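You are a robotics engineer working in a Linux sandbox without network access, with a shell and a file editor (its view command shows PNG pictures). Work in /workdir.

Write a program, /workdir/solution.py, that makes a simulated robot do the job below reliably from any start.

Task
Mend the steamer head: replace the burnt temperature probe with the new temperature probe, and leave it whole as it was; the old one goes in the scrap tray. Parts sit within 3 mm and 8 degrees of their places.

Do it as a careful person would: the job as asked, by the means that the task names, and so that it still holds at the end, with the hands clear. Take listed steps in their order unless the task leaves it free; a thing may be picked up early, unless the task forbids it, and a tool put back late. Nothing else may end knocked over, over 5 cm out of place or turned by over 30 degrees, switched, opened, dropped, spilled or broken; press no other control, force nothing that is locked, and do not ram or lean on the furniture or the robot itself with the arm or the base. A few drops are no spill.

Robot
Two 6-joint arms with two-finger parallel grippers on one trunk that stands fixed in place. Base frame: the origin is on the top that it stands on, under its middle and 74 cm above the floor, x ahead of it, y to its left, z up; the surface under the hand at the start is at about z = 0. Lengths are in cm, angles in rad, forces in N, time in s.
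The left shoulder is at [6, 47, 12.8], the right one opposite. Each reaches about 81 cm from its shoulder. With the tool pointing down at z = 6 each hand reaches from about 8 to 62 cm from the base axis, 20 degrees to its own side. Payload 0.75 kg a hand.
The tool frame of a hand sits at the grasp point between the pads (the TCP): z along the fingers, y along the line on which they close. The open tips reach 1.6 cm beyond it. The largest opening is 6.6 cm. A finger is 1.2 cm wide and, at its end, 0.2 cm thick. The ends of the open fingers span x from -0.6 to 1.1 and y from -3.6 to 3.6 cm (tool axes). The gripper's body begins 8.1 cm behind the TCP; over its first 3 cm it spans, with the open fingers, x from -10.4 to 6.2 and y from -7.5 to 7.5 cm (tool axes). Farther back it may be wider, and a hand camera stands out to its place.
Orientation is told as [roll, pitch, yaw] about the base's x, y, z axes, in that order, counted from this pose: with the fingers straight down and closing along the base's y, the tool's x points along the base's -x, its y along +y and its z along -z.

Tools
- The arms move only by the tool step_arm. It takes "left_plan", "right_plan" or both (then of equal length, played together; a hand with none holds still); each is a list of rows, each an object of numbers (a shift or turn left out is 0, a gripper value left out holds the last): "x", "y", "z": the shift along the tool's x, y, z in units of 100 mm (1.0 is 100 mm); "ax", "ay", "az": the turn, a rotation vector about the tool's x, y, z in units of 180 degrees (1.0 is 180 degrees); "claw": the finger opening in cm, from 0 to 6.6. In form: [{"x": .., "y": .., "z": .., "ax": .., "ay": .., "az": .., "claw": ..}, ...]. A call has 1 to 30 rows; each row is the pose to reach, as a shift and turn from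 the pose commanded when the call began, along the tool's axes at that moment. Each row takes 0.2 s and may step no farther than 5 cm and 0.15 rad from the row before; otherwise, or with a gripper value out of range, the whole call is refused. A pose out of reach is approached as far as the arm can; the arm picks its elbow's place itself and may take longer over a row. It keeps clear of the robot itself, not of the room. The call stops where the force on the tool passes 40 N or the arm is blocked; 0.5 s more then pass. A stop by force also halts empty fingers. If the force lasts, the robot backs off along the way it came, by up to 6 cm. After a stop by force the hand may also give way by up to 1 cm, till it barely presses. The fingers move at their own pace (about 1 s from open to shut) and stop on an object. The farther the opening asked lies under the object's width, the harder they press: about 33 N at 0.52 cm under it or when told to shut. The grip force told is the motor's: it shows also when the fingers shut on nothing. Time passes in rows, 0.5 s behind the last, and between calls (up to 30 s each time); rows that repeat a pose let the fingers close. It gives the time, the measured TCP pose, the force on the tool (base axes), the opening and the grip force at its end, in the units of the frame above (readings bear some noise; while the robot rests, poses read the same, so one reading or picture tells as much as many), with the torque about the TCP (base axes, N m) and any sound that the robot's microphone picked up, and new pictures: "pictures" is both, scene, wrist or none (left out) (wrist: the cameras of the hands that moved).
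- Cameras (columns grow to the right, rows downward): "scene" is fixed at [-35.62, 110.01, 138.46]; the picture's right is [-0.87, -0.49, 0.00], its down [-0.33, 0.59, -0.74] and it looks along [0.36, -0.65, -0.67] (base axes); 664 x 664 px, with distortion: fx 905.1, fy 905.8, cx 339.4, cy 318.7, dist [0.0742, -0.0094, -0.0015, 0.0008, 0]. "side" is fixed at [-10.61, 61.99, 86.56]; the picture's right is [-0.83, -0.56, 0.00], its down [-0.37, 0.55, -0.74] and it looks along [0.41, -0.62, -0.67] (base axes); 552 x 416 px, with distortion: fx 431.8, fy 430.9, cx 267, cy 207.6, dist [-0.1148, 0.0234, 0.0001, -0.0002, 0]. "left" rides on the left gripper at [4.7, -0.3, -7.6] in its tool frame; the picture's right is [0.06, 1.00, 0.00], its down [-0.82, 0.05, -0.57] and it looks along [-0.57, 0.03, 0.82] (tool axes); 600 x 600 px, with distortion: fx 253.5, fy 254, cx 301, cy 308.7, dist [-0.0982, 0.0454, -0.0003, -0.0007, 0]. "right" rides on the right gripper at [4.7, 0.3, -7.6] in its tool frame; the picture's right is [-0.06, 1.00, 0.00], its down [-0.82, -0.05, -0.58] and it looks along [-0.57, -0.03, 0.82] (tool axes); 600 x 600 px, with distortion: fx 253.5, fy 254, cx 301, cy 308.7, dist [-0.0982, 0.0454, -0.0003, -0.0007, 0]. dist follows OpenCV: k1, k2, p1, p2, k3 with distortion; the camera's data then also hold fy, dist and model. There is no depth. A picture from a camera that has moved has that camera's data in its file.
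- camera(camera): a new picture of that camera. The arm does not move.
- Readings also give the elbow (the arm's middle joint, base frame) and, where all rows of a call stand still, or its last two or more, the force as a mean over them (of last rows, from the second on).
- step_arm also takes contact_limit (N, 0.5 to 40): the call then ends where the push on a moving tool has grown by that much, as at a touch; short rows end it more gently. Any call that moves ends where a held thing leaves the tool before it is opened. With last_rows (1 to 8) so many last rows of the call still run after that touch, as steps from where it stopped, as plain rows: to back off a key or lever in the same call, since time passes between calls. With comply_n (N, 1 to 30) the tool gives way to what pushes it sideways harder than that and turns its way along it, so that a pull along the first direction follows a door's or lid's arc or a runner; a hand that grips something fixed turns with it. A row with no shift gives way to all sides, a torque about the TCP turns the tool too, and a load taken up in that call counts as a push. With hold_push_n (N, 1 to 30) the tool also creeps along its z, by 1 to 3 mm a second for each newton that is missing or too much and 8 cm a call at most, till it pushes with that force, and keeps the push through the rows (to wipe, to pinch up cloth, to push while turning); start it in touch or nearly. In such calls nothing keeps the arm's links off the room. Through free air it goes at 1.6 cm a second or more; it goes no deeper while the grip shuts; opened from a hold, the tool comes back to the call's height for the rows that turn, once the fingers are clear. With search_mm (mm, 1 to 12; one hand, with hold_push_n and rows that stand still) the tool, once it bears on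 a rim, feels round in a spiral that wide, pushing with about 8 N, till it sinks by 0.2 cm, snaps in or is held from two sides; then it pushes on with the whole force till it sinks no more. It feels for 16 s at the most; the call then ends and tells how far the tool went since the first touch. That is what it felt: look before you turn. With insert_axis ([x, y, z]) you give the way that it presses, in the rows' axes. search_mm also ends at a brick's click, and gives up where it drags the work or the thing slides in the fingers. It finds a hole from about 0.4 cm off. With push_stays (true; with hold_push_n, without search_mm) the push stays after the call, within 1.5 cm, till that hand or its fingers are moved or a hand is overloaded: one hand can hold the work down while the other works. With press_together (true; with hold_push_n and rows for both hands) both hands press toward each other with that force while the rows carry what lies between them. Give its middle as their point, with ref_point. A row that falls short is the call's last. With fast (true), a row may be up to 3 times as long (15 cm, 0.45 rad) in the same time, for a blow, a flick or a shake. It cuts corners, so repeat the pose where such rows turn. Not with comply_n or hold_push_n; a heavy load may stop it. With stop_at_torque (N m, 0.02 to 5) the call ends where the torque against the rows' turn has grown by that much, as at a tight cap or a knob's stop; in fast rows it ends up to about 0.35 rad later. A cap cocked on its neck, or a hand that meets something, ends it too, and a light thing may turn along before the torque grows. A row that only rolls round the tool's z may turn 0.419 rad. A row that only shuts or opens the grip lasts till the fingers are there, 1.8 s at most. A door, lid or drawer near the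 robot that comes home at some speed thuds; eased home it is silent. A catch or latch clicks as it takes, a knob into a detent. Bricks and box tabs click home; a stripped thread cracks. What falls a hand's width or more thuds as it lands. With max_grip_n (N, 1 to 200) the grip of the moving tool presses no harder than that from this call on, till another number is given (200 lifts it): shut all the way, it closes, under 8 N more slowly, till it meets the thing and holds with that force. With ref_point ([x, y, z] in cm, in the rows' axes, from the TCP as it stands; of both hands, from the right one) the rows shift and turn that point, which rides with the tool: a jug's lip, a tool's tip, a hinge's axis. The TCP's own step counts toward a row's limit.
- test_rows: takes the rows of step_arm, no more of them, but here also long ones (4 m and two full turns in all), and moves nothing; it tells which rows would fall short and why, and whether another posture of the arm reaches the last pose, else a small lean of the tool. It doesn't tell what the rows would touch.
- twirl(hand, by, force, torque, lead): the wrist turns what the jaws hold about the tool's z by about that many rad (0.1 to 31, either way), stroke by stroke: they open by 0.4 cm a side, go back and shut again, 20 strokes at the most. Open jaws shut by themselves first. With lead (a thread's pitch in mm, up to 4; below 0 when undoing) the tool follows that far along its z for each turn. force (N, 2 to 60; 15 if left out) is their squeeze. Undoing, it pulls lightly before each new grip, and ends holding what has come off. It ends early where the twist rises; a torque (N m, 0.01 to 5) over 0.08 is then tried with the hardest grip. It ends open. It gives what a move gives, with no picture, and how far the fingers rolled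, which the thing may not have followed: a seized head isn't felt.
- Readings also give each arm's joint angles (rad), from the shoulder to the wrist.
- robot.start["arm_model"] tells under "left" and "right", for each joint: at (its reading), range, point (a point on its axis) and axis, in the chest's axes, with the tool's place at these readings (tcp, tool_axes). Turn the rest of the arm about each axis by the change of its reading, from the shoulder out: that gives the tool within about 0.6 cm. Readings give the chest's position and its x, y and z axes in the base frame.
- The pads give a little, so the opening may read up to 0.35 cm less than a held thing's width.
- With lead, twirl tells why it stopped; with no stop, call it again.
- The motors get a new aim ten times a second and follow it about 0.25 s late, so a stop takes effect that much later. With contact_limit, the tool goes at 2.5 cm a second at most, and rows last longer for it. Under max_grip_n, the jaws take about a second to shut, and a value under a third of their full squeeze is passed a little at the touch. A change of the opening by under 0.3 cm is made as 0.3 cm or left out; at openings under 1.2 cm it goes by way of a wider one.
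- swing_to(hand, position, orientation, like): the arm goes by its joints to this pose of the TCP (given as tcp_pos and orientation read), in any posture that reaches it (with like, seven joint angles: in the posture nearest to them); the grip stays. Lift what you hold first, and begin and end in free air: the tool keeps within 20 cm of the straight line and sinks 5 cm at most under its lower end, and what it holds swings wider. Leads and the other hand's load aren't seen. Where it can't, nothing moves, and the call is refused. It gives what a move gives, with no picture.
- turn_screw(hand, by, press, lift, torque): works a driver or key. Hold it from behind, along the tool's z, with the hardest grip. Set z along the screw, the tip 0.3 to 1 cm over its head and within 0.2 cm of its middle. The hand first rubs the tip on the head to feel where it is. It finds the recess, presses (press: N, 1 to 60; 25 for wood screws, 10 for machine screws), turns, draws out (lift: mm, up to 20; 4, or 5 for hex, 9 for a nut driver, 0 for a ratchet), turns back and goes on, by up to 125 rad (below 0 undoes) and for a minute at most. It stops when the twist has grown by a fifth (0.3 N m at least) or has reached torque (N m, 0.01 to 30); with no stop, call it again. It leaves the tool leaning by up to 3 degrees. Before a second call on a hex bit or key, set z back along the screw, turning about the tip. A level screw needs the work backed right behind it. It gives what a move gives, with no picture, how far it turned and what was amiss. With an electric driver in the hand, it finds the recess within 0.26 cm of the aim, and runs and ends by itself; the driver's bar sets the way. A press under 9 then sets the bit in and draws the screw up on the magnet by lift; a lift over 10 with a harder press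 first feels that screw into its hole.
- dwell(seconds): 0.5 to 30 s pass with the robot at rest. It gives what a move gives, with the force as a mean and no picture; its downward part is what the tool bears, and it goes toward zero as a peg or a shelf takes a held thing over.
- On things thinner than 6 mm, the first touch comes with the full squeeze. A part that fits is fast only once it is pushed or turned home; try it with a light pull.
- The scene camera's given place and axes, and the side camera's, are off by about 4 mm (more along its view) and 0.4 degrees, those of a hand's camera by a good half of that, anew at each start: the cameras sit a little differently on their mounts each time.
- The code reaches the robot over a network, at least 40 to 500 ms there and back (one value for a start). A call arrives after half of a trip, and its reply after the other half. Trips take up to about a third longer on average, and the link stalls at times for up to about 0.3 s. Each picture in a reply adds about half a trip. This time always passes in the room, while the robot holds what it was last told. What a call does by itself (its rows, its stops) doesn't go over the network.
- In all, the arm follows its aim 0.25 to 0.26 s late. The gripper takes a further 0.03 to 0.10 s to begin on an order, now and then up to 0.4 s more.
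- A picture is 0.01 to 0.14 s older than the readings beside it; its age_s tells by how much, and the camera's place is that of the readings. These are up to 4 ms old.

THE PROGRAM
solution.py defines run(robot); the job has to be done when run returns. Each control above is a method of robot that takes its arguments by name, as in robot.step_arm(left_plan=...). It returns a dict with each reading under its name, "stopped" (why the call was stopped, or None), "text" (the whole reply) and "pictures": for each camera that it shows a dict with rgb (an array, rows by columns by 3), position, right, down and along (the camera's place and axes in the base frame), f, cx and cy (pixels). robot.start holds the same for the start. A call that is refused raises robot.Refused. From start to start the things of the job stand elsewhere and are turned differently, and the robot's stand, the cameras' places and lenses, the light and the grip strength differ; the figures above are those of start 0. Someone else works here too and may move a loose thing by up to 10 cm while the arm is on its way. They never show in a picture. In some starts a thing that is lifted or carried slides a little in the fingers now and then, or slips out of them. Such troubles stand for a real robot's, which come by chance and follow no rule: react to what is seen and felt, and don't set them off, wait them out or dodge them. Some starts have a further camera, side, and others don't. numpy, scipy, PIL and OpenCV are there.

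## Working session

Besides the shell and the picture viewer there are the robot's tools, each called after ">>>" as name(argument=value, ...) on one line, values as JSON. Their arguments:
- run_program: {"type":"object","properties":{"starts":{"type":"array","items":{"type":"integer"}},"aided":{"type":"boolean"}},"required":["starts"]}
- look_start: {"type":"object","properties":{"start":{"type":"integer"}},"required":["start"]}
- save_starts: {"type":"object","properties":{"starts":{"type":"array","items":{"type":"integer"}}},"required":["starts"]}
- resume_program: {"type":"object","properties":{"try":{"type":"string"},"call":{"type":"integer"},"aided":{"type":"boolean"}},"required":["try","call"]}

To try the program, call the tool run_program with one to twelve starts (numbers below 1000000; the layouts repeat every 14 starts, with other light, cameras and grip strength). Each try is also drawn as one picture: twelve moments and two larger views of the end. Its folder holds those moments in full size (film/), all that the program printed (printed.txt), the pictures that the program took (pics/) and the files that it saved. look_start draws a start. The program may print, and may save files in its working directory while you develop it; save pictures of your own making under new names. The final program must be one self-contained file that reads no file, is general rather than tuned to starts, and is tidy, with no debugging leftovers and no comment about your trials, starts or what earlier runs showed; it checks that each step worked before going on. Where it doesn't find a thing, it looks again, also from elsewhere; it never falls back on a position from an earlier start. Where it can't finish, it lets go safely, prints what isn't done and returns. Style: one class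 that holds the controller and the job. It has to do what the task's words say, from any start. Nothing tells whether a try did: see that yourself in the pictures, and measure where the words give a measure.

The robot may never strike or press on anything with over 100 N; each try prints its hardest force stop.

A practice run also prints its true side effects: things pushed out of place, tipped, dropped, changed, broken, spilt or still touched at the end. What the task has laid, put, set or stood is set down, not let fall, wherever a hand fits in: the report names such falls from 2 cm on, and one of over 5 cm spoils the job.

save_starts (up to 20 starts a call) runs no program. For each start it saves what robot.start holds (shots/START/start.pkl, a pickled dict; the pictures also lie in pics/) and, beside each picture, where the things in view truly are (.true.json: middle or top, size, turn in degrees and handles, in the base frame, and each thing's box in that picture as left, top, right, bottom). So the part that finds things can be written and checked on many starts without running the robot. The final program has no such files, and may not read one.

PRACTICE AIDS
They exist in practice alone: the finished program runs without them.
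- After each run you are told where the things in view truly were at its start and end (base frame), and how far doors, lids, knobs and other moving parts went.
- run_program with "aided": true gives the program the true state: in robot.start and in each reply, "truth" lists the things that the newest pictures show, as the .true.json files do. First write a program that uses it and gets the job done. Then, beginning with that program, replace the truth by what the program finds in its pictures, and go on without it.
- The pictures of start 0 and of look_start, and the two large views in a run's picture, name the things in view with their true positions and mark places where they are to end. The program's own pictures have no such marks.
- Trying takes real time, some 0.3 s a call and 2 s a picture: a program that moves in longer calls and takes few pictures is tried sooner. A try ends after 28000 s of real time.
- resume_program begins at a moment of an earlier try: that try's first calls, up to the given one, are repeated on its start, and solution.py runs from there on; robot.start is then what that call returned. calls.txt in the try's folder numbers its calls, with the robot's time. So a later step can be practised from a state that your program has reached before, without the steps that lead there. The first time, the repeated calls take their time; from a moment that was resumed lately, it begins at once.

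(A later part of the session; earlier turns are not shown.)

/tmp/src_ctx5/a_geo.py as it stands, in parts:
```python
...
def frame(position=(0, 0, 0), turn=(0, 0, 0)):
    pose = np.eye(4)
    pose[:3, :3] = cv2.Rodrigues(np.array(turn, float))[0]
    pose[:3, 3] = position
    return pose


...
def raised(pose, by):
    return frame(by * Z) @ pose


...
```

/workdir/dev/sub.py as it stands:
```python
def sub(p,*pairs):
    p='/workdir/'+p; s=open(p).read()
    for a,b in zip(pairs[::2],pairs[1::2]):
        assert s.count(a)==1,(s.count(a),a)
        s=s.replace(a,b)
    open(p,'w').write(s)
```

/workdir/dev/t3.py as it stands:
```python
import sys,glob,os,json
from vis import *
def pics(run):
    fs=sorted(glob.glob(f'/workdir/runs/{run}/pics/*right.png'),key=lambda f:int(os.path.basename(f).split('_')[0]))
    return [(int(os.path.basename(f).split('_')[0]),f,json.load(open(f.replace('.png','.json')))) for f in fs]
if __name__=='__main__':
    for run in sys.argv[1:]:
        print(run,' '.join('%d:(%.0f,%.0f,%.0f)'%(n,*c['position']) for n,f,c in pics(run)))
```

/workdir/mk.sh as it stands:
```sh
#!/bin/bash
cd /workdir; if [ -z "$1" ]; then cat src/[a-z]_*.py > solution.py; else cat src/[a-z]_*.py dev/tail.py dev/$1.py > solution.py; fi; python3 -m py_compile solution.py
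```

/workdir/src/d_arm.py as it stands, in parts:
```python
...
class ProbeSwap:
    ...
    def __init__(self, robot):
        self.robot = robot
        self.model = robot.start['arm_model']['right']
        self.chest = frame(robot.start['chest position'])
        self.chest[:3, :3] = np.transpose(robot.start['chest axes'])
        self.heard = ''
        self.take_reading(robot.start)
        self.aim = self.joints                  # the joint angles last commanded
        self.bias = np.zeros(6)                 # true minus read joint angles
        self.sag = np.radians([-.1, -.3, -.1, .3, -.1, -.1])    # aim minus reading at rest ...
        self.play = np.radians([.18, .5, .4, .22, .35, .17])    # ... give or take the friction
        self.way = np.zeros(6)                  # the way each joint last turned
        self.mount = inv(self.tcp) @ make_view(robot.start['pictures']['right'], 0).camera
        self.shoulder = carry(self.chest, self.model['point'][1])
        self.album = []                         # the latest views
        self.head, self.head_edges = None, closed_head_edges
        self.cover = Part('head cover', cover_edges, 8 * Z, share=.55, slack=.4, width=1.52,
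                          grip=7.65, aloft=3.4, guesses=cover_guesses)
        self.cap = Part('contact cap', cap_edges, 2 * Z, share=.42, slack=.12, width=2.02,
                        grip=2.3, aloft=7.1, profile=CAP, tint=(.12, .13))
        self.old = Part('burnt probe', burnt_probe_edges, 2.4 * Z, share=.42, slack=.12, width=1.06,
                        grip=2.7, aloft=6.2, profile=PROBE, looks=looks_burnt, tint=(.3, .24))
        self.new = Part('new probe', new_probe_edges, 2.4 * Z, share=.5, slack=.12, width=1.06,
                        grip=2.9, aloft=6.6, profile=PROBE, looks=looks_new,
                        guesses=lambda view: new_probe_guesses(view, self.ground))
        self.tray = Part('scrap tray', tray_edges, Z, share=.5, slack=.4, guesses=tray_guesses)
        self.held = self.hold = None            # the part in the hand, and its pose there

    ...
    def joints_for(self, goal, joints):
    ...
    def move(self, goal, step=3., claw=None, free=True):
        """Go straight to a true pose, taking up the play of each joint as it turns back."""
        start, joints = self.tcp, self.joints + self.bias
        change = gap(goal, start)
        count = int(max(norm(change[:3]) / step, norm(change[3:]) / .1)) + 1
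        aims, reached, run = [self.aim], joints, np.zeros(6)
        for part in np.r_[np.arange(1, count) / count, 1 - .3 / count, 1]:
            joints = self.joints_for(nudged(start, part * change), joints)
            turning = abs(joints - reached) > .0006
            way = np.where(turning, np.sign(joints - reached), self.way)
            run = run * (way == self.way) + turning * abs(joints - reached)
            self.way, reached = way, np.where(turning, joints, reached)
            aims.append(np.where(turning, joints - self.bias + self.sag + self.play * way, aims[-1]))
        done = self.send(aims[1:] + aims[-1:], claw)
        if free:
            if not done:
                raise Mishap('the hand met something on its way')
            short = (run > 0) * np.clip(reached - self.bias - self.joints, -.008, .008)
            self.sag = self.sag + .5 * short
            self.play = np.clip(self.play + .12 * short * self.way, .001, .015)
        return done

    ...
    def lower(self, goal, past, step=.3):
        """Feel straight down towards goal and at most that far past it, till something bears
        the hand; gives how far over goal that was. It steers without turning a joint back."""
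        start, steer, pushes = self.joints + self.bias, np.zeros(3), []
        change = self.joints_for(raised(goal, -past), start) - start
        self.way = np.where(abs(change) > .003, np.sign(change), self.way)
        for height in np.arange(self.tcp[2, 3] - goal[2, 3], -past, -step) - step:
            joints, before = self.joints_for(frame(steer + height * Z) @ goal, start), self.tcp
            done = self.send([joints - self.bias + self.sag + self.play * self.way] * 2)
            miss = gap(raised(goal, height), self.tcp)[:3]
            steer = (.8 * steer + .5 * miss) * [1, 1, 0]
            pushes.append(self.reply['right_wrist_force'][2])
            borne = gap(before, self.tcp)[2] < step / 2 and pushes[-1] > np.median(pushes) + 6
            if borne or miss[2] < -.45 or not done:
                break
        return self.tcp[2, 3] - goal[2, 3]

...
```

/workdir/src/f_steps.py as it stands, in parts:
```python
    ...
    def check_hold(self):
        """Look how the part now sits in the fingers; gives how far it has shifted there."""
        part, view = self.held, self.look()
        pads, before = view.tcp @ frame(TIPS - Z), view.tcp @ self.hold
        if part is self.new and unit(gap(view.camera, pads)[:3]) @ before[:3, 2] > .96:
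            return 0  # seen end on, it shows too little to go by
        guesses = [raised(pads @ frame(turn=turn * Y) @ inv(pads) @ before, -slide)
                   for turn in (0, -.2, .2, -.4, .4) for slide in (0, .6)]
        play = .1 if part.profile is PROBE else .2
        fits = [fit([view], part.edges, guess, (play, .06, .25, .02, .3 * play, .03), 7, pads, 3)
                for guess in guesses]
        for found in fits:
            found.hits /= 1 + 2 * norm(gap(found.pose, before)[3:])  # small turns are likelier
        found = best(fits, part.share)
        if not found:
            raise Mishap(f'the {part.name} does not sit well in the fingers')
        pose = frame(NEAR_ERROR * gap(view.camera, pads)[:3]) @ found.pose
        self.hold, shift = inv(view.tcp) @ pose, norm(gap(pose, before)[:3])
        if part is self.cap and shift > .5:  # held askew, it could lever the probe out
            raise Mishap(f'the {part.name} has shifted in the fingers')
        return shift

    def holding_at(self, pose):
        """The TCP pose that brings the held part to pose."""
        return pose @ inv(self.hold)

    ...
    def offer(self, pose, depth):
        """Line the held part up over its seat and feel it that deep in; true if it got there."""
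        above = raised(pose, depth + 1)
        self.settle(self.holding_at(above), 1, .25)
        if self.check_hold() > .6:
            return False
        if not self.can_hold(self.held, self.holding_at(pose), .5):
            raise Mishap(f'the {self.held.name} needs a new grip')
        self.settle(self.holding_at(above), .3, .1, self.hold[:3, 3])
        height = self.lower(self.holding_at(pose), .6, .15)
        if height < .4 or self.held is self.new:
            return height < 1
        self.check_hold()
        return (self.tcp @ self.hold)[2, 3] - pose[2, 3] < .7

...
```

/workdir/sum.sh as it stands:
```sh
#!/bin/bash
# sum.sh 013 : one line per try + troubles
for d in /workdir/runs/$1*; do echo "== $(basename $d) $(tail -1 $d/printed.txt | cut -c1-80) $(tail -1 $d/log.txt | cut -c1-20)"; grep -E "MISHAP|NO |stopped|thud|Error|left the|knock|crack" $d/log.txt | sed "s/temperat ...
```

View /tmp/m.png

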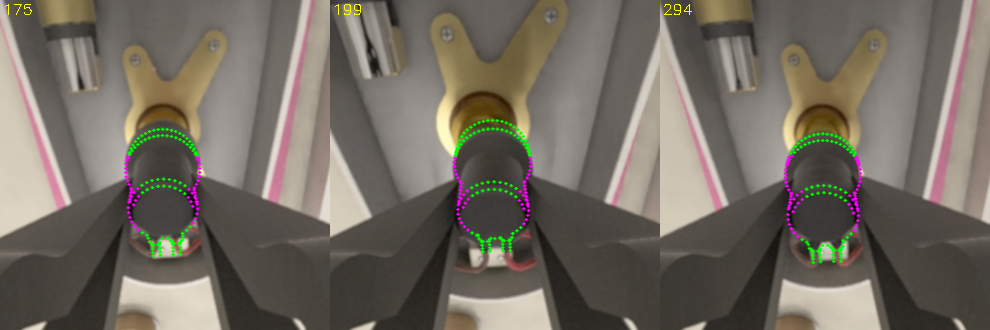

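```bash
cd /workdir && for d in runs/02[3589]_*; do awk -v d=$(basename $d) '/==== press on the contact cap/{f=1} /==== press on the cover/{f=0} f && /hold /{print d, $0}' $d/log.txt | cut -c1-190; done
```

```text
023_start100 155 hold 0.09 change [ 0.03  0.03 -0.08] [-0.5 -1.   0.3] [ 31.6  -20.97   9.2 ] tilt 1 yaw -90 | true@155 [31.6, -20.9, 9.1] 1 -90.0
023_start100 162 hold 0.02 change [-0.01 -0.01  0.02] [ 0.2 -0.2 -0.6] [ 31.45 -20.71   7.22] tilt 1 yaw -89 | true@162 [31.4, -20.7, 7.1] 1 -89.0
023_start101 158 hold 0.08 change [0.03 0.05 0.05] [-0.7 -0.9 -0.1] [ 31.66 -20.92   9.09] tilt 1 yaw -90 | true@158 [31.7, -20.8, 9.0] 1 -90.0
023_start101 166 hold 0.01 change [-0.01 -0.   -0.  ] [ 0.  -0.2 -0. ] [ 31.67 -20.73   7.38] tilt 0 yaw -90 | true@166 [31.7, -20.6, 7.3] 0 -90.0
023_start102 162 hold 0.05 change [-0.02  0.04 -0.04] [-0.4 -1.4  0.2] [ 31.48 -20.95   9.08] tilt 1 yaw -90 | true@162 [31.5, -20.9, 9.0] 1 -90.0
023_start102 169 hold 0.49 change [-0.31 -0.03  0.38] [-0.   1.  -2.1] [ 31.69 -20.46   6.96] tilt 1 yaw -88 | true@169 [31.7, -20.7, 7.2] 1 -90.0
023_start102 173 hold 0.37 change [ 0.3   0.02 -0.21] [-0.8  3.   0.7] [ 31.46 -20.86   9.44] tilt 3 yaw -90 | true@173 [31.5, -20.9, 9.5] 1 -91.0
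023_start102 179 hold 0.05 change [ 0.01  0.   -0.05] [-0.  -0.3  0.3] [ 31.63 -20.83   7.4 ] tilt 1 yaw -90 | true@179 [31.6, -20.9, 7.4] 4 -91.0
023_start103 160 hold 0.11 change [ 0.04  0.03 -0.1 ] [-0.5 -0.6  0.1] [ 31.74 -21.02   9.26] tilt 1 yaw -90 | true@160 [31.7, -20.9, 9.2] 1 -90.0
023_start103 170 hold 0.03 change [-0.01 -0.01 -0.03] [ 0.2 -0.3 -0.4] [ 31.7  -20.84   7.35] tilt 0 yaw -90 | true@170 [31.7, -20.8, 7.2] 1 -90.0
023_start104 171 hold 0.11 change [ 0.09 -0.04 -0.06] [ 0.7 -0.4 -0.1] [ 31.66 -21.05   9.24] tilt 0 yaw -90 | true@171 [31.7, -21.0, 9.2] 1 -90.0
023_start104 178 hold 0.01 change [-0.01 -0.   -0.  ] [ 0.2 -0.1 -0.9] [ 31.66 -20.79   7.22] tilt 0 yaw -89 | true@178 [31.7, -20.7, 7.1] 0 -89.0
023_start105 148 hold 0.15 change [ 0.08  0.03 -0.12] [-0.2  0.1  0.1] [ 31.47 -20.91   9.15] tilt 1 yaw -90 | true@148 [31.5, -20.8, 9.0] 1 -90.0
023_start105 154 hold 0.02 change [-0.01 -0.    0.01] [ 0.1 -0.  -0.1] [ 31.75 -20.73   7.26] tilt 0 yaw -90 | true@154 [31.8, -20.6, 7.1] 1 -90.0
023_start106 149 hold 0.10 change [ 0.06 -0.06 -0.05] [ 1.1 -0.9 -1. ] [ 31.64 -21.06   9.12] tilt 1 yaw -89 | true@149 [31.6, -21.0, 9.1] 1 -90.0
023_start106 157 hold 0.01 change [0.   0.01 0.01] [-0.1  0.  -0.2] [ 31.64 -20.84   7.28] tilt 0 yaw -90 | true@157 [31.6, -20.8, 7.2] 0 -91.0
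023_start107 149 hold 0.04 change [0.02 0.02 0.03] [-0.5 -0.8  0.2] [ 31.69 -21.12   9.17] tilt 1 yaw -90 | true@149 [31.7, -21.1, 9.2] 1 -90.0
023_start107 155 hold 0.02 change [ 0.02 -0.   -0.02] [ 0.   0.3 -0.7] [ 31.66 -20.86   7.12] tilt 0 yaw -89 | true@155 [31.7, -20.8, 7.1] 0 -90.0
023_start108 152 hold 0.09 change [ 0.07  0.05 -0.03] [-0.5 -0.5  0.4] [ 31.57 -21.05   9.23] tilt 1 yaw -90 | true@152 [31.6, -21.0, 9.1] 1 -90.0
023_start108 158 hold 0.01 change [-0.01 -0.   -0.  ] [-0.2 -0.1 -0.6] [ 31.71 -20.8    7.23] tilt 0 yaw -90 | true@158 [31.7, -20.7, 7.1] 0 -90.0
023_start109 149 hold 0.07 change [0.06 0.   0.04] [-0.   2.3  0.1] [ 31.66 -20.86   9.04] tilt 3 yaw -90 | true@149 [31.7, -20.9, 9.1] 1 -90.0
023_start109 155 hold 0.04 change [-0.01  0.    0.04] [ 0.   0.1 -0.1] [ 31.53 -20.82   7.07] tilt 0 yaw -90 | true@155 [31.5, -20.9, 7.1] 3 -90.0
023_start110 158 hold 0.34 change [-0.26 -0.02  0.22] [ 0.   0.2 -1.2] [ 31.54 -20.7    8.76] tilt 1 yaw -89 | true@158 [31.5, -21.0, 8.9] 1 -90.0
023_start110 164 hold 0.40 change [ 0.31 -0.02 -0.26] [ 0.4 -0.3  0.2] [ 31.52 -21.11   7.66] tilt 1 yaw -90 | true@164 [31.5, -21.0, 7.6] 1 -91.0
023_start110 168 hold 0.03 change [-0.   -0.   -0.03] [ 0.1 -0.3  0.5] [ 31.6  -20.73   9.19] tilt 1 yaw -90 | true@168 [31.6, -20.6, 9.1] 1 -90.0
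023_start110 175 hold 0.00 change [ 0. -0. -0.] [ 0.1  0.  -0.5] [ 31.62 -20.83   7.41] tilt 0 yaw -90 | true@175 [31.6, -20.7, 7.3] 0 -90.0
023_start111 164 hold 0.07 change [ 0.07 -0.02 -0.01] [0.3 2.2 0.3] [ 31.73 -20.96   9.06] tilt 3 yaw -91 | true@164 [31.7, -21.0, 9.1] 0 -90.0
023_start111 172 hold 0.02 change [0.01 0.   0.01] [ 0.1  0.3 -0.2] [ 31.64 -20.82   7.35] tilt 0 yaw -90 | true@172 [31.6, -20.9, 7.4] 3 -90.0
025_start2002 166 hold 0.07 change [-0.02  0.03 -0.06] [-0.6 -1.  -0.1] [ 31.64 -20.99   9.26] tilt 1 yaw -90 | true@166 [31.6, -21.0, 9.2] 1 -90.0
025_start2002 174 hold 0.48 change [-0.31 -0.04  0.36] [-0.   1.2 -1.4] [ 31.65 -20.53   6.92] tilt 1 yaw -89 | true@174 [31.6, -20.8, 7.3] 1 -90.0
025_start2002 178 hold 0.35 change [ 0.29  0.02 -0.2 ] [-0.5  2.7  0.2] [ 31.58 -21.06   9.24] tilt 3 yaw -90 | true@178 [31.5, -21.2, 9.4] 1 -91.0
025_start2002 185 hold 0.11 change [ 0.04  0.   -0.1 ] [-0.1 -0.1  0.2] [ 31.65 -20.86   7.32] tilt 0 yaw -90 | true@185 [31.6, -21.0, 7.4] 4 -91.0
025_start2005 200 hold 0.16 change [ 0.13  0.04 -0.08] [-0.7  0.5  0.7] [ 31.66 -20.98   9.18] tilt 1 yaw -91 | true@200 [31.6, -20.9, 9.1] 2 -91.0
025_start2005 206 hold 0.00 change [ 0. -0.  0.] [-0.2  0.1 -0.6] [ 31.55 -20.85   7.04] tilt 0 yaw -90 | true@206 [31.5, -20.8, 7.0] 0 -90.0
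025_start2005 210 hold 0.84 change [-0.76 -0.06 -0.34] [  1.4 -17.1  -1. ] [ 31.68 -20.84   6.1 ] tilt 17 yaw -88 | true@210 [31.7, -20.8, 6.0] 16 -89.0
025_start2005 214 hold 0.30 change [-0.   -0.02  0.3 ] [-0.   5.3 -0.3] [ 31.66 -20.61   8.88] tilt 5 yaw -90 | true@214 [31.6, -20.8, 9.1] 3 -91.0
025_start2005 221 hold 0.35 change [ 0.31  0.03 -0.15] [-1.1  5.2  0.8] [ 31.62 -20.88   7.48] tilt 5 yaw -91 | true@221 [31.6, -21.1, 7.8] 4 -91.0
025_start2005 225 hold 1.24 change [-0.1   0.01 -1.24] [ -0.2 -14.2   2.1] [ 31.69 -21.11   7.26] tilt 14 yaw -92 | true@225 [31.7, -20.6, 6.9] 31 -93.0
025_start2005 229 hold 0.25 change [ 0.15  0.01 -0.2 ] [0.2 0.1 0.3] [ 31.68 -20.58   9.47] tilt 1 yaw -90 | true@229 [31.7, -20.1, 8.7] 15 -90.0
025_start2005 268 hold 2.09 change [ 2.03 -0.02 -0.53] [ 0.2 37.9 -0.2] [ 31.59 -21.81   9.16] tilt 39 yaw -91 | true@268 [31.6, -21.8, 9.2] 39 -89.0
025_start2005 272 hold 0.50 change [-0.09 -0.    0.49] [ 0.  -1.7 -0. ] [ 31.66 -20.3    9.15] tilt 2 yaw -90 | true@272 [31.6, -20.5, 9.5] 1 -88.0
025_start2005 282 hold 0.43 change [ 0.1   0.01 -0.42] [-0.   3.1  0. ] [ 31.53 -20.95   7.44] tilt 3 yaw -90 | true@282 [31.6, -20.9, 7.5] 3 -89.0
025_start2005 286 hold 0.44 change [-0.1  -0.01  0.42] [ 0.1 -3.  -0.1] [ 31.47 -20.45   8.9 ] tilt 3 yaw -90 | true@286 [31.5, -20.7, 9.3] 0 -89.0
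025_start2005 292 hold 0.43 change [ 0.09  0.01 -0.42] [-0.   2.7  0. ] [ 31.62 -20.78   7.61] tilt 3 yaw -90 | true@292 [31.7, -20.8, 7.7] 3 -89.0
025_start2005 296 hold 0.43 change [-0.1  -0.01  0.42] [ 0.1 -2.7 -0.1] [ 31.41 -20.63   8.94] tilt 3 yaw -90 | true@296 [31.5, -20.9, 9.3] 0 -89.0
025_start2005 302 hold 0.43 change [ 0.1   0.01 -0.42] [-0.   2.9  0. ] [ 31.68 -21.19   7.53] tilt 3 yaw -90 | true@302 [31.7, -21.2, 7.6] 3 -89.0
025_start2005 306 hold 0.43 change [-0.09 -0.    0.42] [-0.  -2.7  0. ] [ 31.64 -20.64   8.84] tilt 3 yaw -90 | true@306 [31.7, -20.9, 9.2] 1 -89.0
025_start2005 315 hold 0.43 change [ 0.09  0.01 -0.42] [-0.   2.6  0.1] [ 31.72 -21.06   7.46] tilt 3 yaw -90 | true@315 [31.8, -21.1, 7.6] 3 -89.0
025_start2005 319 hold 0.43 change [-0.1  -0.01  0.42] [ 0.1 -3.  -0.1] [ 31.28 -20.55   8.88] tilt 3 yaw -90 | true@319 [31.3, -20.8, 9.3] 1 -89.0
025_start2005 327 hold 0.43 change [ 0.1   0.01 -0.42] [-0.1  2.9  0.2] [ 31.46 -21.07   7.42] tilt 3 yaw -90 | true@327 [31.5, -21.1, 7.5] 3 -89.0
025_start2005 368 hold 0.07 change [-0.03  0.02 -0.06] [-0.4 -2.  -0.3] [ 31.63 -21.     9.18] tilt 2 yaw -90 | true@368 [31.6, -21.0, 9.1] 1 -90.0
025_start2005 377 hold 0.34 change [-0.29 -0.01  0.17] [ 0.2 -2.8 -1. ] [ 31.64 -20.75   7.09] tilt 3 yaw -89 | true@377 [31.6, -20.9, 7.2] 1 -90.0
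025_start300 159 hold 0.08 change [ 0.06 -0.06  0.  ] [ 0.9  2.6 -0.5] [ 31.72 -20.96   9.21] tilt 3 yaw -90 | true@159 [31.7, -21.0, 9.2] 1 -90.0
025_start300 165 hold 0.06 change [-0.02  0.    0.05] [-0.   0.1 -0.4] [ 31.6  -20.65   7.09] tilt 0 yaw -90 | true@165 [31.6, -20.7, 7.1] 3 -90.0
025_start301 153 hold 0.07 change [ 0.03 -0.01 -0.06] [ 0.2 -0.7  0.4] [ 31.52 -20.85   9.16] tilt 1 yaw -90 | true@153 [31.5, -20.8, 9.1] 0 -90.0
025_start301 160 hold 0.52 change [-0.32 -0.06  0.41] [ 0.4  1.2 -2. ] [ 31.68 -20.5    6.86] tilt 1 yaw -88 | true@160 [31.6, -20.8, 7.2] 0 -90.0
025_start301 164 hold 0.48 change [ 0.31  0.05 -0.36] [-0.3 -0.9  1.3] [ 31.73 -21.13   9.51] tilt 1 yaw -91 | true@164 [31.7, -21.1, 9.5] 1 -92.0
025_start301 171 hold 0.05 change [-0.02  0.   -0.05] [-0.1 -0.6  0.1] [ 31.52 -20.87   7.4 ] tilt 1 yaw -90 | true@171 [31.5, -20.8, 7.4] 0 -91.0
025_start302 151 hold 0.06 change [ 0.04 -0.03  0.03] [ 0.4  2.9 -0.4] [ 31.68 -20.99   9.14] tilt 3 yaw -90 | true@151 [31.7, -21.0, 9.1] 1 -90.0
025_start302 157 hold 0.10 change [-0.01  0.01 -0.1 ] [-0.  -3.7 -0.2] [ 31.69 -20.87   7.49] tilt 4 yaw -90 | true@157 [31.7, -20.8, 7.4] 3 -90.0
025_start303 168 hold 2.20 change [ 2.16 -0.03 -0.44] [ 0.4 38.7 -0.4] [ 31.68 -21.85   9.01] tilt 39 yaw -90 | true@168 [31.7, -21.9, 9.0] 40 -91.0
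025_start303 172 hold 0.11 change [0.02 0.01 0.11] [-0.1  2.   0.2] [ 31.48 -20.62   9.16] tilt 2 yaw -90 | true@172 [31.5, -20.6, 9.3] 1 -91.0
025_start303 182 hold 0.01 change [-0.   -0.   -0.01] [ 0.  -0.4 -0. ] [ 31.62 -20.76   7.4 ] tilt 1 yaw -90 | true@182 [31.7, -20.8, 7.5] 1 -91.0
025_start304 151 hold 0.15 change [ 0.05  0.02 -0.14] [-0.1 -1.  -0.3] [ 31.54 -21.12   9.36] tilt 1 yaw -90 | true@151 [31.6, -21.1, 9.2] 0 -90.0
025_start304 157 hold 0.01 change [ 0.01  0.   -0.01] [ 0.1  0.2 -0. ] [ 31.7  -20.76   7.35] tilt 0 yaw -90 | true@157 [31.7, -20.7, 7.1] 1 -90.0
025_start305 161 hold 0.13 change [-0.    0.04  0.12] [-0.5 -0.9  1. ] [ 31.61 -21.06   8.94] tilt 1 yaw -90 | true@161 [31.6, -21.1, 9.0] 1 -89.0
025_start305 167 hold 0.10 change [-0.03 -0.   -0.09] [ 0.1 -0.8 -1. ] [ 31.63 -20.76   7.16] tilt 1 yaw -89 | true@167 [31.6, -20.8, 7.1] 0 -89.0
028_start2002 169 hold 0.14 change [ 0.07 -0.02 -0.13] [ 0.4 -1.1 -0.8] [ 31.57 -20.95   9.24] tilt 1 yaw -89 | true@169 [31.6, -20.9, 9.2] 0 -89.0
028_start2002 188 hold 0.06 change [ 0.01  0.   -0.06] [ 0.  -0.2 -0.7] [ 31.69 -20.74   6.98] tilt 1 yaw -89 | true@188 [31.7, -20.7, 6.9] 0 -90.0
028_start2002 192 hold 0.06 change [-0.   -0.    0.06] [-0.1  0.3  0.6] [ 31.66 -20.77   9.24] tilt 0 yaw -91 | true@192 [31.6, -20.8, 9.2] 0 -91.0
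028_start2005 196 hold 0.09 change [ 0.   -0.04 -0.08] [ 0.9 -0.8  0.5] [ 31.53 -21.08   9.23] tilt 0 yaw -91 | true@196 [31.5, -21.0, 9.2] 1 -91.0
028_start306 182 hold 0.11 change [ 0.09 -0.01 -0.07] [ 0.5 -0.5 -0.3] [ 31.62 -20.98   9.14] tilt 0 yaw -90 | true@182 [31.6, -20.9, 9.1] 0 -90.0
028_start307 184 hold 0.14 change [ 0.06  0.04 -0.12] [-0.6 -0.7  0. ] [ 31.54 -21.06   9.29] tilt 1 yaw -90 | true@184 [31.5, -21.0, 9.2] 1 -90.0
029_start2005 175 hold 0.48 change [ 0.43  0.01 -0.19] [-0.1  5.8  0.4] [ 31.64 -21.22   9.33] tilt 6 yaw -90 | true@175 [31.6, -21.1, 9.1] 7 -90.0
029_start2005 294 hold 0.13 change [ 0.13 -0.02 -0.02] [0.4 0.4 0.5] [ 31.57 -20.92   9.15] tilt 1 yaw -90 | true@294 [31.5, -20.9, 9.1] 1 -90.0
029_start306 170 hold 0.17 change [ 0.07  0.09 -0.13] [-1.4 -0.5 -0.9] [ 31.49 -21.02   9.22] tilt 2 yaw -90 | true@170 [31.5, -21.0, 9.1] 2 -89.0
029_start307 177 hold 0.10 change [ 0.08 -0.04 -0.04] [ 0.8 -0.4  0.5] [ 31.67 -21.04   9.19] tilt 1 yaw -91 | true@177 [31.7, -21.0, 9.1] 1 -91.0
029_start308 173 hold 0.08 change [0.06 0.06 0.01] [-0.8 -0.4  0.3] [ 31.58 -20.97   9.13] tilt 1 yaw -90 | true@173 [31.6, -20.9, 9.1] 1 -90.0
029_start309 161 hold 0.14 change [ 0.08  0.02 -0.11] [-0.4 -0.9  0.2] [ 31.73 -21.22   9.19] tilt 0 yaw -91 | true@161 [31.8, -21.2, 9.1] 1 -91.0
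029_start310 170 hold 0.08 change [ 0.05 -0.   -0.06] [ 0.  -0.5  0.4] [ 31.73 -21.02   9.26] tilt 0 yaw -90 | true@170 [31.7, -21.0, 9.2] 0 -91.0
```

```bash
cd /workdir/dev && python3 - <<'E'
from sub import sub
sub('src/d_arm.py',
"""        self.way = np.zeros(6)                  # the way each joint last turned
""",
"""        self.way = np.zeros(6)                  # the way each joint last turned
        self.steer = np.zeros(3)                # how far aside it aims while it feels its way down
""",
"""        aims, reached, run = [self.aim], joints, np.zeros(6)
""",
"""        aims, reached, run, self.steer = [self.aim], joints, np.zeros(6), np.zeros(3)
""",
"""        start, steer, pushes = self.joints + self.bias, np.zeros(3), []
""",
"""        start, pushes = self.joints + self.bias, []
""",
"""self.joints_for(frame(steer + height * Z) @ goal, start)""",
"""self.joints_for(frame(self.steer + height * Z) @ goal, start)""",
"""            steer = (.8 * steer + .5 * miss) * [1, 1, 0]
""",
"""            self.steer = (.8 * self.steer + .5 * miss) * [1, 1, 0]
""")
sub('src/f_steps.py',
"part is self.cap and shift > .5:", "part is self.cap and shift > .3:",
"""        height = self.lower(self.holding_at(pose), .6, .15)
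""",
"""        if self.held is self.cap:  # a last look before it meets the probe's shoulder
            self.lower(self.holding_at(raised(pose, 2.9)), 0, .15)
            self.check_hold()
        height = self.lower(self.holding_at(pose), .6, .15)
""")
E
cd .. && ./mk.sh y3 && grep -n "steer" src/*.py && grep -n "2.9" src/f_steps.py
```

```text
src/d_arm.py:23:        self.steer = np.zeros(3)                # how far aside it aims while it feels its way down
src/d_arm.py:108:        aims, reached, run, self.steer = [self.aim], joints, np.zeros(6), np.zeros(3)
src/d_arm.py:160:        the hand; gives how far over goal that was. It steers without turning a joint back."""
src/d_arm.py:165:            joints, before = self.joints_for(frame(self.steer + height * Z) @ goal, start), self.tcp
src/d_arm.py:168:            self.steer = (.8 * self.steer + .5 * miss) * [1, 1, 0]
154:            self.lower(self.holding_at(raised(pose, 2.9)), 0, .15)
```

>>> run_program(starts=[2005,303,2000,311,312,313], aided=true)

```text
start 2005: the program ran to its end; ended at 468 s after 262 calls; force stops 0; side effects: none; picture: runs/030_start2005/film.png
truly, at the start (base frame, cm): head cover middle [31.6, -20.7, 6.7], turned -90.0 degrees; head scrap top [23.5, -42.1, 0.4], turned -102.0 degrees; machine base middle [35.1, 45.0, 2.3], turned -90.0 degrees; scrap tray middle [23.5, -42.1, 1.1], turned -102.0 degrees; wiring chart middle [63.5, 45.0, 13.3], turned -90.0 degrees; steamer head leaflet middle [58.0, -32.4, 13.3], turned -88.0 degrees; red lead middle [36.9, 24.5, 0.3]; red plug middle [28.0, 26.6, 0.7], turned 90.0 degrees; red plug middle [28.0, 22.4, 0.7], turned 90.0 degrees; green plug middle [28.0, 18.1, 0.7], turned 90.0 degrees; green lead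 middle [36.9, 16.0, 0.3]; green plug middle [28.0, 13.9, 0.7], turned 90.0 degrees
truly, at the end (base frame, cm): head cover middle [31.6, -20.7, 6.7], turned -90.0 degrees; burnt temperature probe middle [23.7, -41.8, 2.8], turned -97.0 degrees; head scrap top [23.6, -42.1, 0.4], turned -102.0 degrees; machine base middle [35.1, 45.0, 2.3], turned -90.0 degrees; wiring chart middle [63.5, 45.0, 13.3], turned -90.0 degrees; probe holder middle [36.0, -0.5, 1.2], turned -124.0 degrees; steamer head leaflet middle [58.0, -32.4, 13.3], turned -88.0 degrees; scrap tray middle [23.6, -42.1, 1.1], turned -102.0 degrees; red lead middle [36.9, 24.5, 0.3]; red plug middle [28.0, 26.6, 0.7], turned 90.0 degrees; red plug middle [28.0, 22.4, 0.7], turned 90.0 degrees; green plug middle [28.0, 18.1, 0.7], turned 90.0 degrees; green lead middle [36.9, 16.0, 0.3]; green plug middle [28.0, 13.9, 0.7], turned 90.0 degrees
The head is mended.

start 303: the program ran to its end; ended at 411 s after 265 calls; force stops 0; side effects: none; picture: runs/030_start303/film.png
truly, at the start (base frame, cm): new temperature probe middle [35.3, -2.1, 2.4], turned 122.0 degrees; head cover middle [31.6, -20.7, 6.7], turned -90.0 degrees; head scrap top [23.7, -44.5, 0.4], turned -113.0 degrees; machine base middle [35.1, 45.0, 2.3], turned -90.0 degrees; wiring chart middle [63.5, 45.0, 13.3], turned -90.0 degrees; scrap tray middle [23.7, -44.5, 1.1], turned -113.0 degrees; steamer head leaflet middle [56.4, -22.7, 13.3], turned -104.0 degrees; red lead middle [36.9, 24.5, 0.3]; red plug middle [28.0, 26.6, 0.7], turned 90.0 degrees; red plug middle [28.0, 22.4, 0.7], turned 90.0 degrees; green plug middle [28.0, 18.1, 0.7], turned 90.0 degrees; green lead middle [36.9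, 16.0, 0.3]
truly, at the end (base frame, cm): new temperature probe middle [31.6, -21.0, 3.8], turned 119.0 degrees; head cover middle [31.6, -20.7, 6.7], turned -90.0 degrees; burnt temperature probe middle [23.9, -44.4, 2.8], turned -106.0 degrees; head scrap top [23.8, -44.5, 0.4], turned -113.0 degrees; machine base middle [35.1, 45.0, 2.3], turned -90.0 degrees; steamer head leaflet middle [56.4, -22.7, 13.3], turned -104.0 degrees; wiring chart middle [63.5, 45.0, 13.3], turned -90.0 degrees; probe holder middle [26.5, 1.3, 1.2], turned -67.0 degrees; scrap tray middle [23.8, -44.5, 1.1], turned -113.0 degrees; red lead middle [36.9, 24.5, 0.3]; red plug middle [28.0, 26.6, 0.7], turned 90.0 degrees; red plug middle [28.0, 22.4, 0.7], turned 90.0 degrees; green plug middle [28.0, 18.1, 0.7], turned 90.0 degrees; green lead middle [36.9, 16.0, 0.3]; green plug middle [28.0, 13.9, 0.7], turned 90.0 degrees
The head is mended.

start 2000: the program ran to its end; ended at 483 s after 266 calls; force stops 0; side effects: none; picture: runs/030_start2000/film.png
truly, at the start (base frame, cm): new temperature probe middle [26.8, 8.5, 2.4], turned -172.0 degrees; head cover middle [31.6, -20.7, 6.7], turned -90.0 degrees; head scrap top [32.9, -46.4, 0.4], turned -50.0 degrees; machine base middle [35.1, 45.0, 2.3], turned -90.0 degrees; scrap tray middle [32.9, -46.4, 1.1], turned -50.0 degrees; wiring chart middle [63.5, 45.0, 13.3], turned -90.0 degrees; red lead middle [36.9, 24.6, 0.3]; red plug middle [28.0, 26.6, 0.7], turned 90.0 degrees; red plug middle [28.0, 22.4, 0.7], turned 90.0 degrees; green plug middle [28.0, 18.1, 0.7], turned 90.0 degrees; green lead middle [36.9, 16.0, 0.3]; green plug middle [28.0, 13.9, 0.7], turned 90.0 degrees
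truly, at the end (base frame, cm): new temperature probe middle [31.6, -21.0, 3.8], turned -173.0 degrees; head cover middle [31.6, -20.7, 6.7], turned -90.0 degrees; burnt temperature probe middle [32.9, -46.4, 2.8], turned -90.0 degrees; head scrap top [32.9, -46.4, 0.4], turned -50.0 degrees; machine base middle [35.1, 45.0, 2.3], turned -90.0 degrees; wiring chart middle [63.5, 45.0, 13.3], turned -90.0 degrees; probe holder middle [37.0, -1.9, 1.2], turned -77.0 degrees; steamer head leaflet middle [59.1, -9.3, 13.3], turned -85.0 degrees; red lead middle [36.9, 24.6, 0.3]; red plug middle [28.0, 26.6, 0.7], turned 90.0 degrees; scrap tray middle [32.9, -46.4, 1.1], turned -50.0 degrees; red plug middle [28.0, 22.4, 0.7], turned 90.0 degrees; green plug middle [28.0, 18.1, 0.7], turned 90.0 degrees; green lead middle [36.9, 16.0, 0.3]; green plug middle [28.0, 13.9, 0.7], turned 90.0 degrees
The head is mended.

start 311: the program ran to its end; ended at 560 s after 291 calls; force stops 0; side effects: none; picture: runs/030_start311/film.png
truly, at the start (base frame, cm): new temperature probe middle [25.8, 10.1, 2.4], turned -74.0 degrees; head cover middle [31.6, -20.7, 6.7], turned -90.0 degrees; head scrap top [23.5, -42.1, 0.4], turned -102.0 degrees; machine base middle [35.1, 45.0, 2.3], turned -90.0 degrees; wiring chart middle [63.5, 45.0, 13.3], turned -90.0 degrees; red lead middle [36.9, 24.6, 0.3]; red plug middle [28.0, 26.6, 0.7], turned 90.0 degrees; scrap tray middle [23.5, -42.1, 1.1], turned -102.0 degrees; red plug middle [28.0, 22.4, 0.7], turned 90.0 degrees; steamer head leaflet middle [58.1, -32.3, 13.3], turned -88.0 degrees; green plug middle [28.0, 18.1, 0.7], turned 90.0 degrees; green lead middle [36.9, 16.0, 0.3]; green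 plug middle [28.0, 13.9, 0.7], turned 90.0 degrees
truly, at the end (base frame, cm): new temperature probe middle [31.6, -21.0, 3.8], turned -68.0 degrees; head cover middle [31.6, -20.7, 6.7], turned -90.0 degrees; burnt temperature probe middle [23.8, -42.0, 2.8], turned -85.0 degrees; head scrap top [23.7, -42.1, 0.4], turned -102.0 degrees; machine base middle [35.1, 45.0, 2.3], turned -90.0 degrees; wiring chart middle [63.5, 45.0, 13.3], turned -90.0 degrees; red lead middle [36.9, 24.6, 0.3]; red plug middle [28.0, 26.6, 0.7], turned 90.0 degrees; probe holder middle [36.0, -0.5, 1.2], turned -124.0 degrees; steamer head leaflet middle [58.1, -32.3, 13.3], turned -88.0 degrees; scrap tray middle [23.7, -42.1, 1.1], turned -102.0 degrees; red plug middle [28.0, 22.4, 0.7], turned 90.0 degrees; green plug middle [28.0, 18.1, 0.7], turned 90.0 degrees; green lead middle [36.9, 16.0, 0.3]; green plug middle [28.0, 13.9, 0.7], turned 90.0 degrees
On the way to press on the cover: a part slipped out of the fingers.
The head is mended.

start 312: the program ran to its end; ended at 510 s after 294 calls; force stops 0; side effects: none; picture: runs/030_start312/film.png
truly, at the start (base frame, cm): new temperature probe middle [41.2, 6.6, 2.4], turned -79.0 degrees; head cover middle [31.6, -20.7, 6.7], turned -90.0 degrees; head scrap top [26.5, -44.4, 0.4], turned -53.0 degrees; machine base middle [35.1, 45.0, 2.3], turned -90.0 degrees; scrap tray middle [26.5, -44.4, 1.1], turned -53.0 degrees; wiring chart middle [63.5, 45.0, 13.3], turned -90.0 degrees; red lead middle [36.9, 24.6, 0.3]; red plug middle [28.0, 26.6, 0.7], turned 90.0 degrees; red plug middle [28.0, 22.4, 0.7], turned 90.0 degrees; green plug middle [28.0, 18.1, 0.7], turned 90.0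 degrees; green lead middle [36.9, 16.0, 0.3]; steamer head leaflet middle [56.7, -18.1, 13.3], turned -91.0 degrees
truly, at the end (base frame, cm): new temperature probe middle [31.6, -20.9, 3.8], turned -51.0 degrees; head cover middle [31.6, -20.7, 6.7], turned -90.0 degrees; burnt temperature probe middle [26.8, -44.0, 2.8], turned -95.0 degrees; head scrap top [26.5, -44.4, 0.4], turned -53.0 degrees; machine base middle [35.1, 45.0, 2.3], turned -90.0 degrees; steamer head leaflet middle [56.7, -18.1, 13.3], turned -91.0 degrees; wiring chart middle [63.5, 45.0, 13.3], turned -90.0 degrees; probe holder middle [31.1, 0.3, 1.2], turned -108.0 degrees; scrap tray middle [26.5, -44.4, 1.1], turned -53.0 degrees; red lead middle [36.9, 24.6, 0.3]; red plug middle [28.0, 26.6, 0.7], turned 90.0 degrees; red plug middle [28.0, 22.4, 0.7], turned 90.0 degrees; green plug middle [28.0, 13.9, 0.7], turned 90.0 degrees; green plug middle [28.0, 18.1, 0.7], turned 90.0 degrees; green lead middle [36.9, 16.0, 0.3]
The head is mended.

start 313: the program ran to its end; ended at 493 s after 271 calls; force stops 0; side effects: none; picture: runs/030_start313/film.png
truly, at the start (base frame, cm): new temperature probe middle [18.4, 5.9, 2.4], turned 158.0 degrees; head cover middle [31.6, -20.7, 6.7], turned -90.0 degrees; head scrap top [25.7, -42.5, 0.4], turned -66.0 degrees; machine base middle [35.1, 45.0, 2.3], turned -90.0 degrees; scrap tray middle [25.7, -42.5, 1.1], turned -66.0 degrees; wiring chart middle [63.5, 45.0, 13.3], turned -90.0 degrees; red lead middle [36.9, 24.5, 0.3]; red plug middle [28.0, 26.6, 0.7], turned 90.0 degrees; steamer head leaflet middle [56.7, -18.4, 13.3], turned -96.0 degrees; red plug middle [28.0, 22.4, 0.7], turned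 90.0 degrees; green plug middle [28.0, 18.1, 0.7], turned 90.0 degrees; green lead middle [36.9, 16.0, 0.3]
truly, at the end (base frame, cm): new temperature probe middle [31.6, -20.9, 3.8], turned 155.0 degrees; head cover middle [31.6, -20.7, 6.7], turned -90.0 degrees; burnt temperature probe middle [26.1, -42.2, 2.8], turned -90.0 degrees; head scrap top [25.8, -42.5, 0.4], turned -66.0 degrees; machine base middle [35.1, 45.0, 2.3], turned -90.0 degrees; steamer head leaflet middle [56.7, -18.4, 13.3], turned -96.0 degrees; probe holder middle [32.1, -0.7, 1.2], turned -80.0 degrees; wiring chart middle [63.5, 45.0, 13.3], turned -90.0 degrees; scrap tray middle [25.8, -42.5, 1.1], turned -66.0 degrees; red lead middle [36.9, 24.5, 0.3]; red plug middle [28.0, 26.6, 0.7], turned 90.0 degrees; red plug middle [28.0, 22.4, 0.7], turned 90.0 degrees; green plug middle [28.0, 18.1, 0.7], turned 90.0 degrees; green lead middle [36.9, 16.0, 0.3]; green plug middle [28.0, 13.9, 0.7], turned 90.0 degrees
The head is mended.
```

```bash
cd /workdir; ./sum.sh 030 130 4; for d in runs/030_*; do echo == $d; awk '/==== press on the contact cap/{f=1} /==== press on the cover/{f=0} f' $d/log.txt | grep -v "fix jump" | grep -E "hold|lowered|^ +[xyh] |pressed" | cut -c1-175; done
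```

```text
== 030_start2000 The head is mended. 266 end t 483.0
 89 confirm scrap tray NO [0.44, 0.44] [ 33.42 -44.52   0.27] tilt 1 yaw -50 | true@89 [32.9, -46.4, 1.1] 0 -50.0
== 030_start2005 The head is mended. 262 end t 467.6
== 030_start303 The head is mended. 265 end t 411.2
== 030_start311 The head is mended. 291 end t 559.7
104 confirm new probe NO [0.32, 0.15] [ 19.91 -48.21   3.73] tilt 89 yaw -12 | true@104 [25.8, 10.1, 2.4] 0 -74.0
241 !! t 470.7 None stopped in row 9 (right hand): the held thing left the tool; the commanded pose is now the at [ 15.49 -19.53  
241 MISHAP a part slipped out of the fingers 
248 confirm head cover NO [0.12, 0.18] [ 14.99 -18.79   6.91] tilt 0 yaw -90 | true@248 [15.2, -18.8, 2.2] 0 -89.0
== 030_start312 The head is mended. 294 end t 509.6
 73 confirm scrap tray NO [0.44, 0.41] [ 24.74 -44.41   1.12] tilt 0 yaw -53 | true@73 [26.5, -44.4, 1.1] 0 -53.0
== 030_start313 The head is mended. 271 end t 492.5
== runs/030_start2000
181 hold 0.10 change [ 0.04 -0.03 -0.08] [ 0.6 -1.1 -0.4] [ 31.56 -20.92   9.27] tilt 1 yaw -90 | true@181 [31.6, -20.8, 9.1] 0 -90.0
194 lowered to -0.18
       x  -5   1  -3   1   1  -3  -1  -2   3   5   1   3
       y  -3   4  -5  -2   2  -3  -3  -1   2   4   3   5
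       h 136 120 103  98  82  68  50  32  22   4 -13 -18
195 hold 0.02 change [-0.01  0.    0.02] [ 0.   0.1 -0.6] [ 31.64 -20.77   7.28] tilt 0 yaw -89 | true@195 [31.6, -20.7, 7.1] 1 -90.0
212 lowered to 0.23
       x  -0   1  -4  -1   4  -3  -2  -2  -0   3   2   3  -4  -1  -1   1   2
       y  -1   1  -3  -0   2  -3  -2  -1  -0  -2   1   3  -4  -2  -3  -2  -1
       h 239 225 212 199 181 169 148 134 117 101  92  74  54  35  31  25  23
216 pressed True [ 0.01 -0.09  0.12] [[0, 0, 11], [1, 1, 17]]
== runs/030_start2005
169 hold 0.03 change [ 0.02 -0.02 -0.01] [ 0.4 -0.5 -0.1] [ 31.5  -20.97   9.29] tilt 0 yaw -90 | true@169 [31.5, -21.0, 9.3] 0 -90.0
185 lowered to -0.04
       x   3  -2  -7  -9  -5  -2   1  -8  -0   3   4   5
       y   9   6   0   1   6   9   9  -5   4   1   3   4
       h 145 128 112  99  93  90  73  51  39  16   3  -4
186 hold 0.02 change [-0.01 -0.   -0.02] [ 0.2 -0.3 -0.6] [ 31.66 -20.79   7.45] tilt 0 yaw -89 | true@186 [31.6, -20.8, 7.4] 0 -89.0
206 lowered to 0.11
       x  -4 -10  -5  -2  -0   1   2  -0  -9  -7  -1  -1  -0   1   2   2  -2   1   2   3
       y  -8  -1   4   5   6   5   7   4  -3  -2   2   2   3   3   5   5  -0  -2  -0   0
       h 269 259 243 228 217 196 186 174 153 149 127 117  93  67  60  50  27  14  13  11
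210 pressed True [-0.02 -0.08  0.  ] [[1, 2, 13], [-2, -1, 16]]
== runs/030_start303
171 hold 0.17 change [ 0.02 -0.03 -0.16] [ 0.6 -1.1  0.1] [ 31.63 -20.97   9.24] tilt 1 yaw -90 | true@171 [31.6, -20.9, 9.1] 0 -91.0
186 lowered to -0.01
       x  -1   0  -5   0   4  -1  -3  -2  -2  -2  -1
       y   7   9   2   4   9   5  -1   1   1   4 -10
       h 154 145 127 109  99  83  64  46  34  17  -1
187 hold 0.02 change [-0.01  0.    0.02] [-0.  -0.1 -0.1] [ 31.63 -20.9    7.5 ] tilt 0 yaw -90 | true@187 [31.6, -20.9, 7.4] 1 -90.0
206 lowered to 0.22
       x   4  -3  -1   2   9  -0  -4  -3  -4  -2  -2   1  -1  -4  -2   1  -2  -4   3
       y  -6  -2   0   4   7   0  -1  -0  -4   0   2   3   1  -4  -1   2  -1  -0   3
       h 276 258 246 238 222 206 195 180 161 140 129 110 101  82  73  55  38  29  22
211 pressed True [ 0.   -0.04  0.09] [[0, 3, 17], [1, 2, 18]]
== runs/030_start311
180 hold 0.08 change [ 0.06 -0.02 -0.05] [ 0.3 -0.6 -0.3] [ 31.55 -20.91   9.18] tilt 0 yaw -90 | true@180 [31.6, -20.9, 9.1] 0 -90.0
194 lowered to 0.02
       x -19 -18 -17  -6 -11  -8  -4  -4  -6  -5  -5
       y   7  12  14  13   2   5   9   8   6   4   4
       h 139 127 114 102  81  68  62  46  32  15   2
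195 hold 0.01 change [ 0.   -0.    0.01] [ 0.1  0.1 -0.3] [ 31.57 -20.77   7.46] tilt 0 yaw -90 | true@195 [31.6, -20.7, 7.4] 0 -90.0
215 lowered to 0.11
       x  -2  -1  -1   0   4  -3  -1  -1  -1  -3  -3  -2  -3   0  -3  -7  -4  -3  -3  -0
       y   3   3   4   5   6  -2  -0   2   0   1   2   1   3   2   3  -4  -2  -1   1   1
       h 263 248 243 231 218 199 187 178 155 142 130 111  90  77  65  48  35  24  12  11
220 pressed True [ 0.02 -0.07  0.01] [[2, 1, 15], [2, 2, 21]]
== runs/030_start312
200 hold 0.05 change [ 0.01 -0.02 -0.04] [ 0.6 -0.7 -0.2] [ 31.62 -20.91   9.02] tilt 0 yaw -90 | true@200 [31.6, -20.9, 9.0] 0 -90.0
216 lowered to -0.10
       x   3  -4  -4  -0  -3  -2  -2  -1  -1  -1  -1   1
       y   4  -3  -1   4  -0  -3   3   1  -0   3   2   1
       h 148 131 123 109  89  80  64  52  29  13   1 -10
217 hold 0.06 change [ 0.    0.   -0.06] [-0.1 -0.3 -0.2] [ 31.62 -20.81   7.46] tilt 0 yaw -90 | true@217 [31.6, -20.7, 7.4] 0 -90.0
237 lowered to 0.19
       x   9  10  11  15   7   2   7   7   2   6   3   3   6   6  -4   1   0   2   3   3
       y  -8  -5   1   5  -4  -5  -3   1  -6  -4  -6   0   3   4  -3  -0  -2  -0   1   1
       h 264 260 234 215 200 187 175 165 153 136 116 112  93  79  62  45  35  23  21  19
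241 pressed True [-0.03 -0.04  0.08] [[-1, -1, 11], [0, 0, 13]]
== runs/030_start313
182 hold 0.09 change [ 0.04  0.02 -0.07] [-0.  -0.7  0. ] [ 31.73 -20.94   9.35] tilt 1 yaw -90 | true@182 [31.7, -20.9, 9.3] 0 -90.0
195 lowered to -0.04
       x  -6   6   2  -5  -4  -6  -5   0  -2  -8  -6  -4
       y  -2  10   7   3   4  -1   2   8   5  -0   4   2
       h 157 144 119 101  91  83  71  58  42  30  11  -4
196 hold 0.01 change [ 0.   -0.01 -0.01] [ 0.  -0.1 -0.2] [ 31.58 -20.81   7.46] tilt 0 yaw -90 | true@196 [31.6, -20.7, 7.4] 0 -90.0
215 lowered to 0.15
       x   1  -1   1   2  -5  -8  -6  -1  -3  -2  -4   2  -0  -5  -2   1   4   3   4
       y -16 -11   2   5  -0   0   2   4   5   6  -1   7   2  -5  -1  -2  -2  -5  -5
       h 274 246 226 219 207 199 195 168 156 137 122 109  94  72  63  46  28  17  15
219 pressed True [ 0.   -0.08  0.06] [[-2, -2, 14], [-3, -4, 18]]
```

```bash
cd /workdir && ./mk.sh && wc -l solution.py && awk 'length>104{print FILENAME": "FNR": "length}' solution.py; python3 -m pyflakes solution.py 2>&1 | head; grep -nE "truth|open\(|pickle|log\.txt|dev only|print\(" solution.py; python3 - <<'E'
import ast,re,collections
s=open('/workdir/solution.py').read(); t=ast.parse(s)
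names=set()
for n in t.body:
    if isinstance(n,(ast.FunctionDef,ast.ClassDef)): names.add(n.name)
    if isinstance(n,ast.ClassDef):
        for m in n.body:
            if isinstance(m,ast.FunctionDef): names.add(m.name)
    if isinstance(n,ast.Assign):
        for x in ast.walk(n):
            if isinstance(x,ast.Name) and isinstance(x.ctx,ast.Store): names.add(x.id)
    if isinstance(n,(ast.Import,ast.ImportFrom)):
        for a in n.names: names.add(a.asname or a.name)
print('used once:',[n for n in names if len(re.findall(r'\b'+re.escape(n)+r'\b',s))<2])
E
cp solution.py dev/final_v2.py; cat dev/t5.py
```

```text
1340 solution.py
python3.13: No module named pyflakes
1316:        print('Not done: ' + '; '.join(text for _, text in steps) if steps else 'The head is mended.')
1326:                print(f'On the way to {text}: {mishap}.')
used once: ['__init__']
from off import *
from t3 import pics
from multiprocessing import Pool
def view(f,c):
    c=dict(c); c['rgb']=cv2.imread(f)[...,::-1]; return make_view(c,6.6)
def measure(P,edges,z,mid):
    V=[view(f,c) for n,f,c in P]; sh=[]
    for v in V:
        r=fit([v],open_head_edges,HEAD,(.8,.04),18,v.camera,40); r=fit([v],open_head_edges,r.pose,(.6,.035),3,v.camera); v.camera=HEAD@inv(r.pose)@v.camera; sh.append(r.share)
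    home=raised(HEAD,z); r=fit(V,edges,home,(.4,.4,.4,.12,.12,.2 if edges is cap_edges else .001),9,tries=10); p=inv(home)@r.pose
    return 'off %.2f (z %+.2f) tilt %.1f spin %+.1f share %.2f/%.2f'%(norm(carry(p,mid*Z)-mid*Z),carry(p,mid*Z)[2]-mid,np.degrees(tilt(p)),np.degrees(heading(p)),r.share,min(sh))
def job(run):
    P=pics(run); i=max(i for i,(n,f,c) in enumerate(P) if c['position'][0]<13 and i<len(P)-4)
    while P[i-1][2]['position'][0]<20: i-=1
    out='%s cap@%d %s'%(run[-5:],P[i-1][0],measure(P[i-2:i],cap_edges,CAP_SEAT_Z,2))
    if run.endswith('2005'): out+='\n      first seating '+measure([p for p in P if p[0] in (249,251)],cap_edges,CAP_SEAT_Z,2)
    return out
if __name__=='__main__':
    with Pool(2) as Q: print('\n'.join(Q.map(job,sorted(map(os.path.basename,glob.glob('/workdir/runs/%s*'%sys.argv[1]))))))
```

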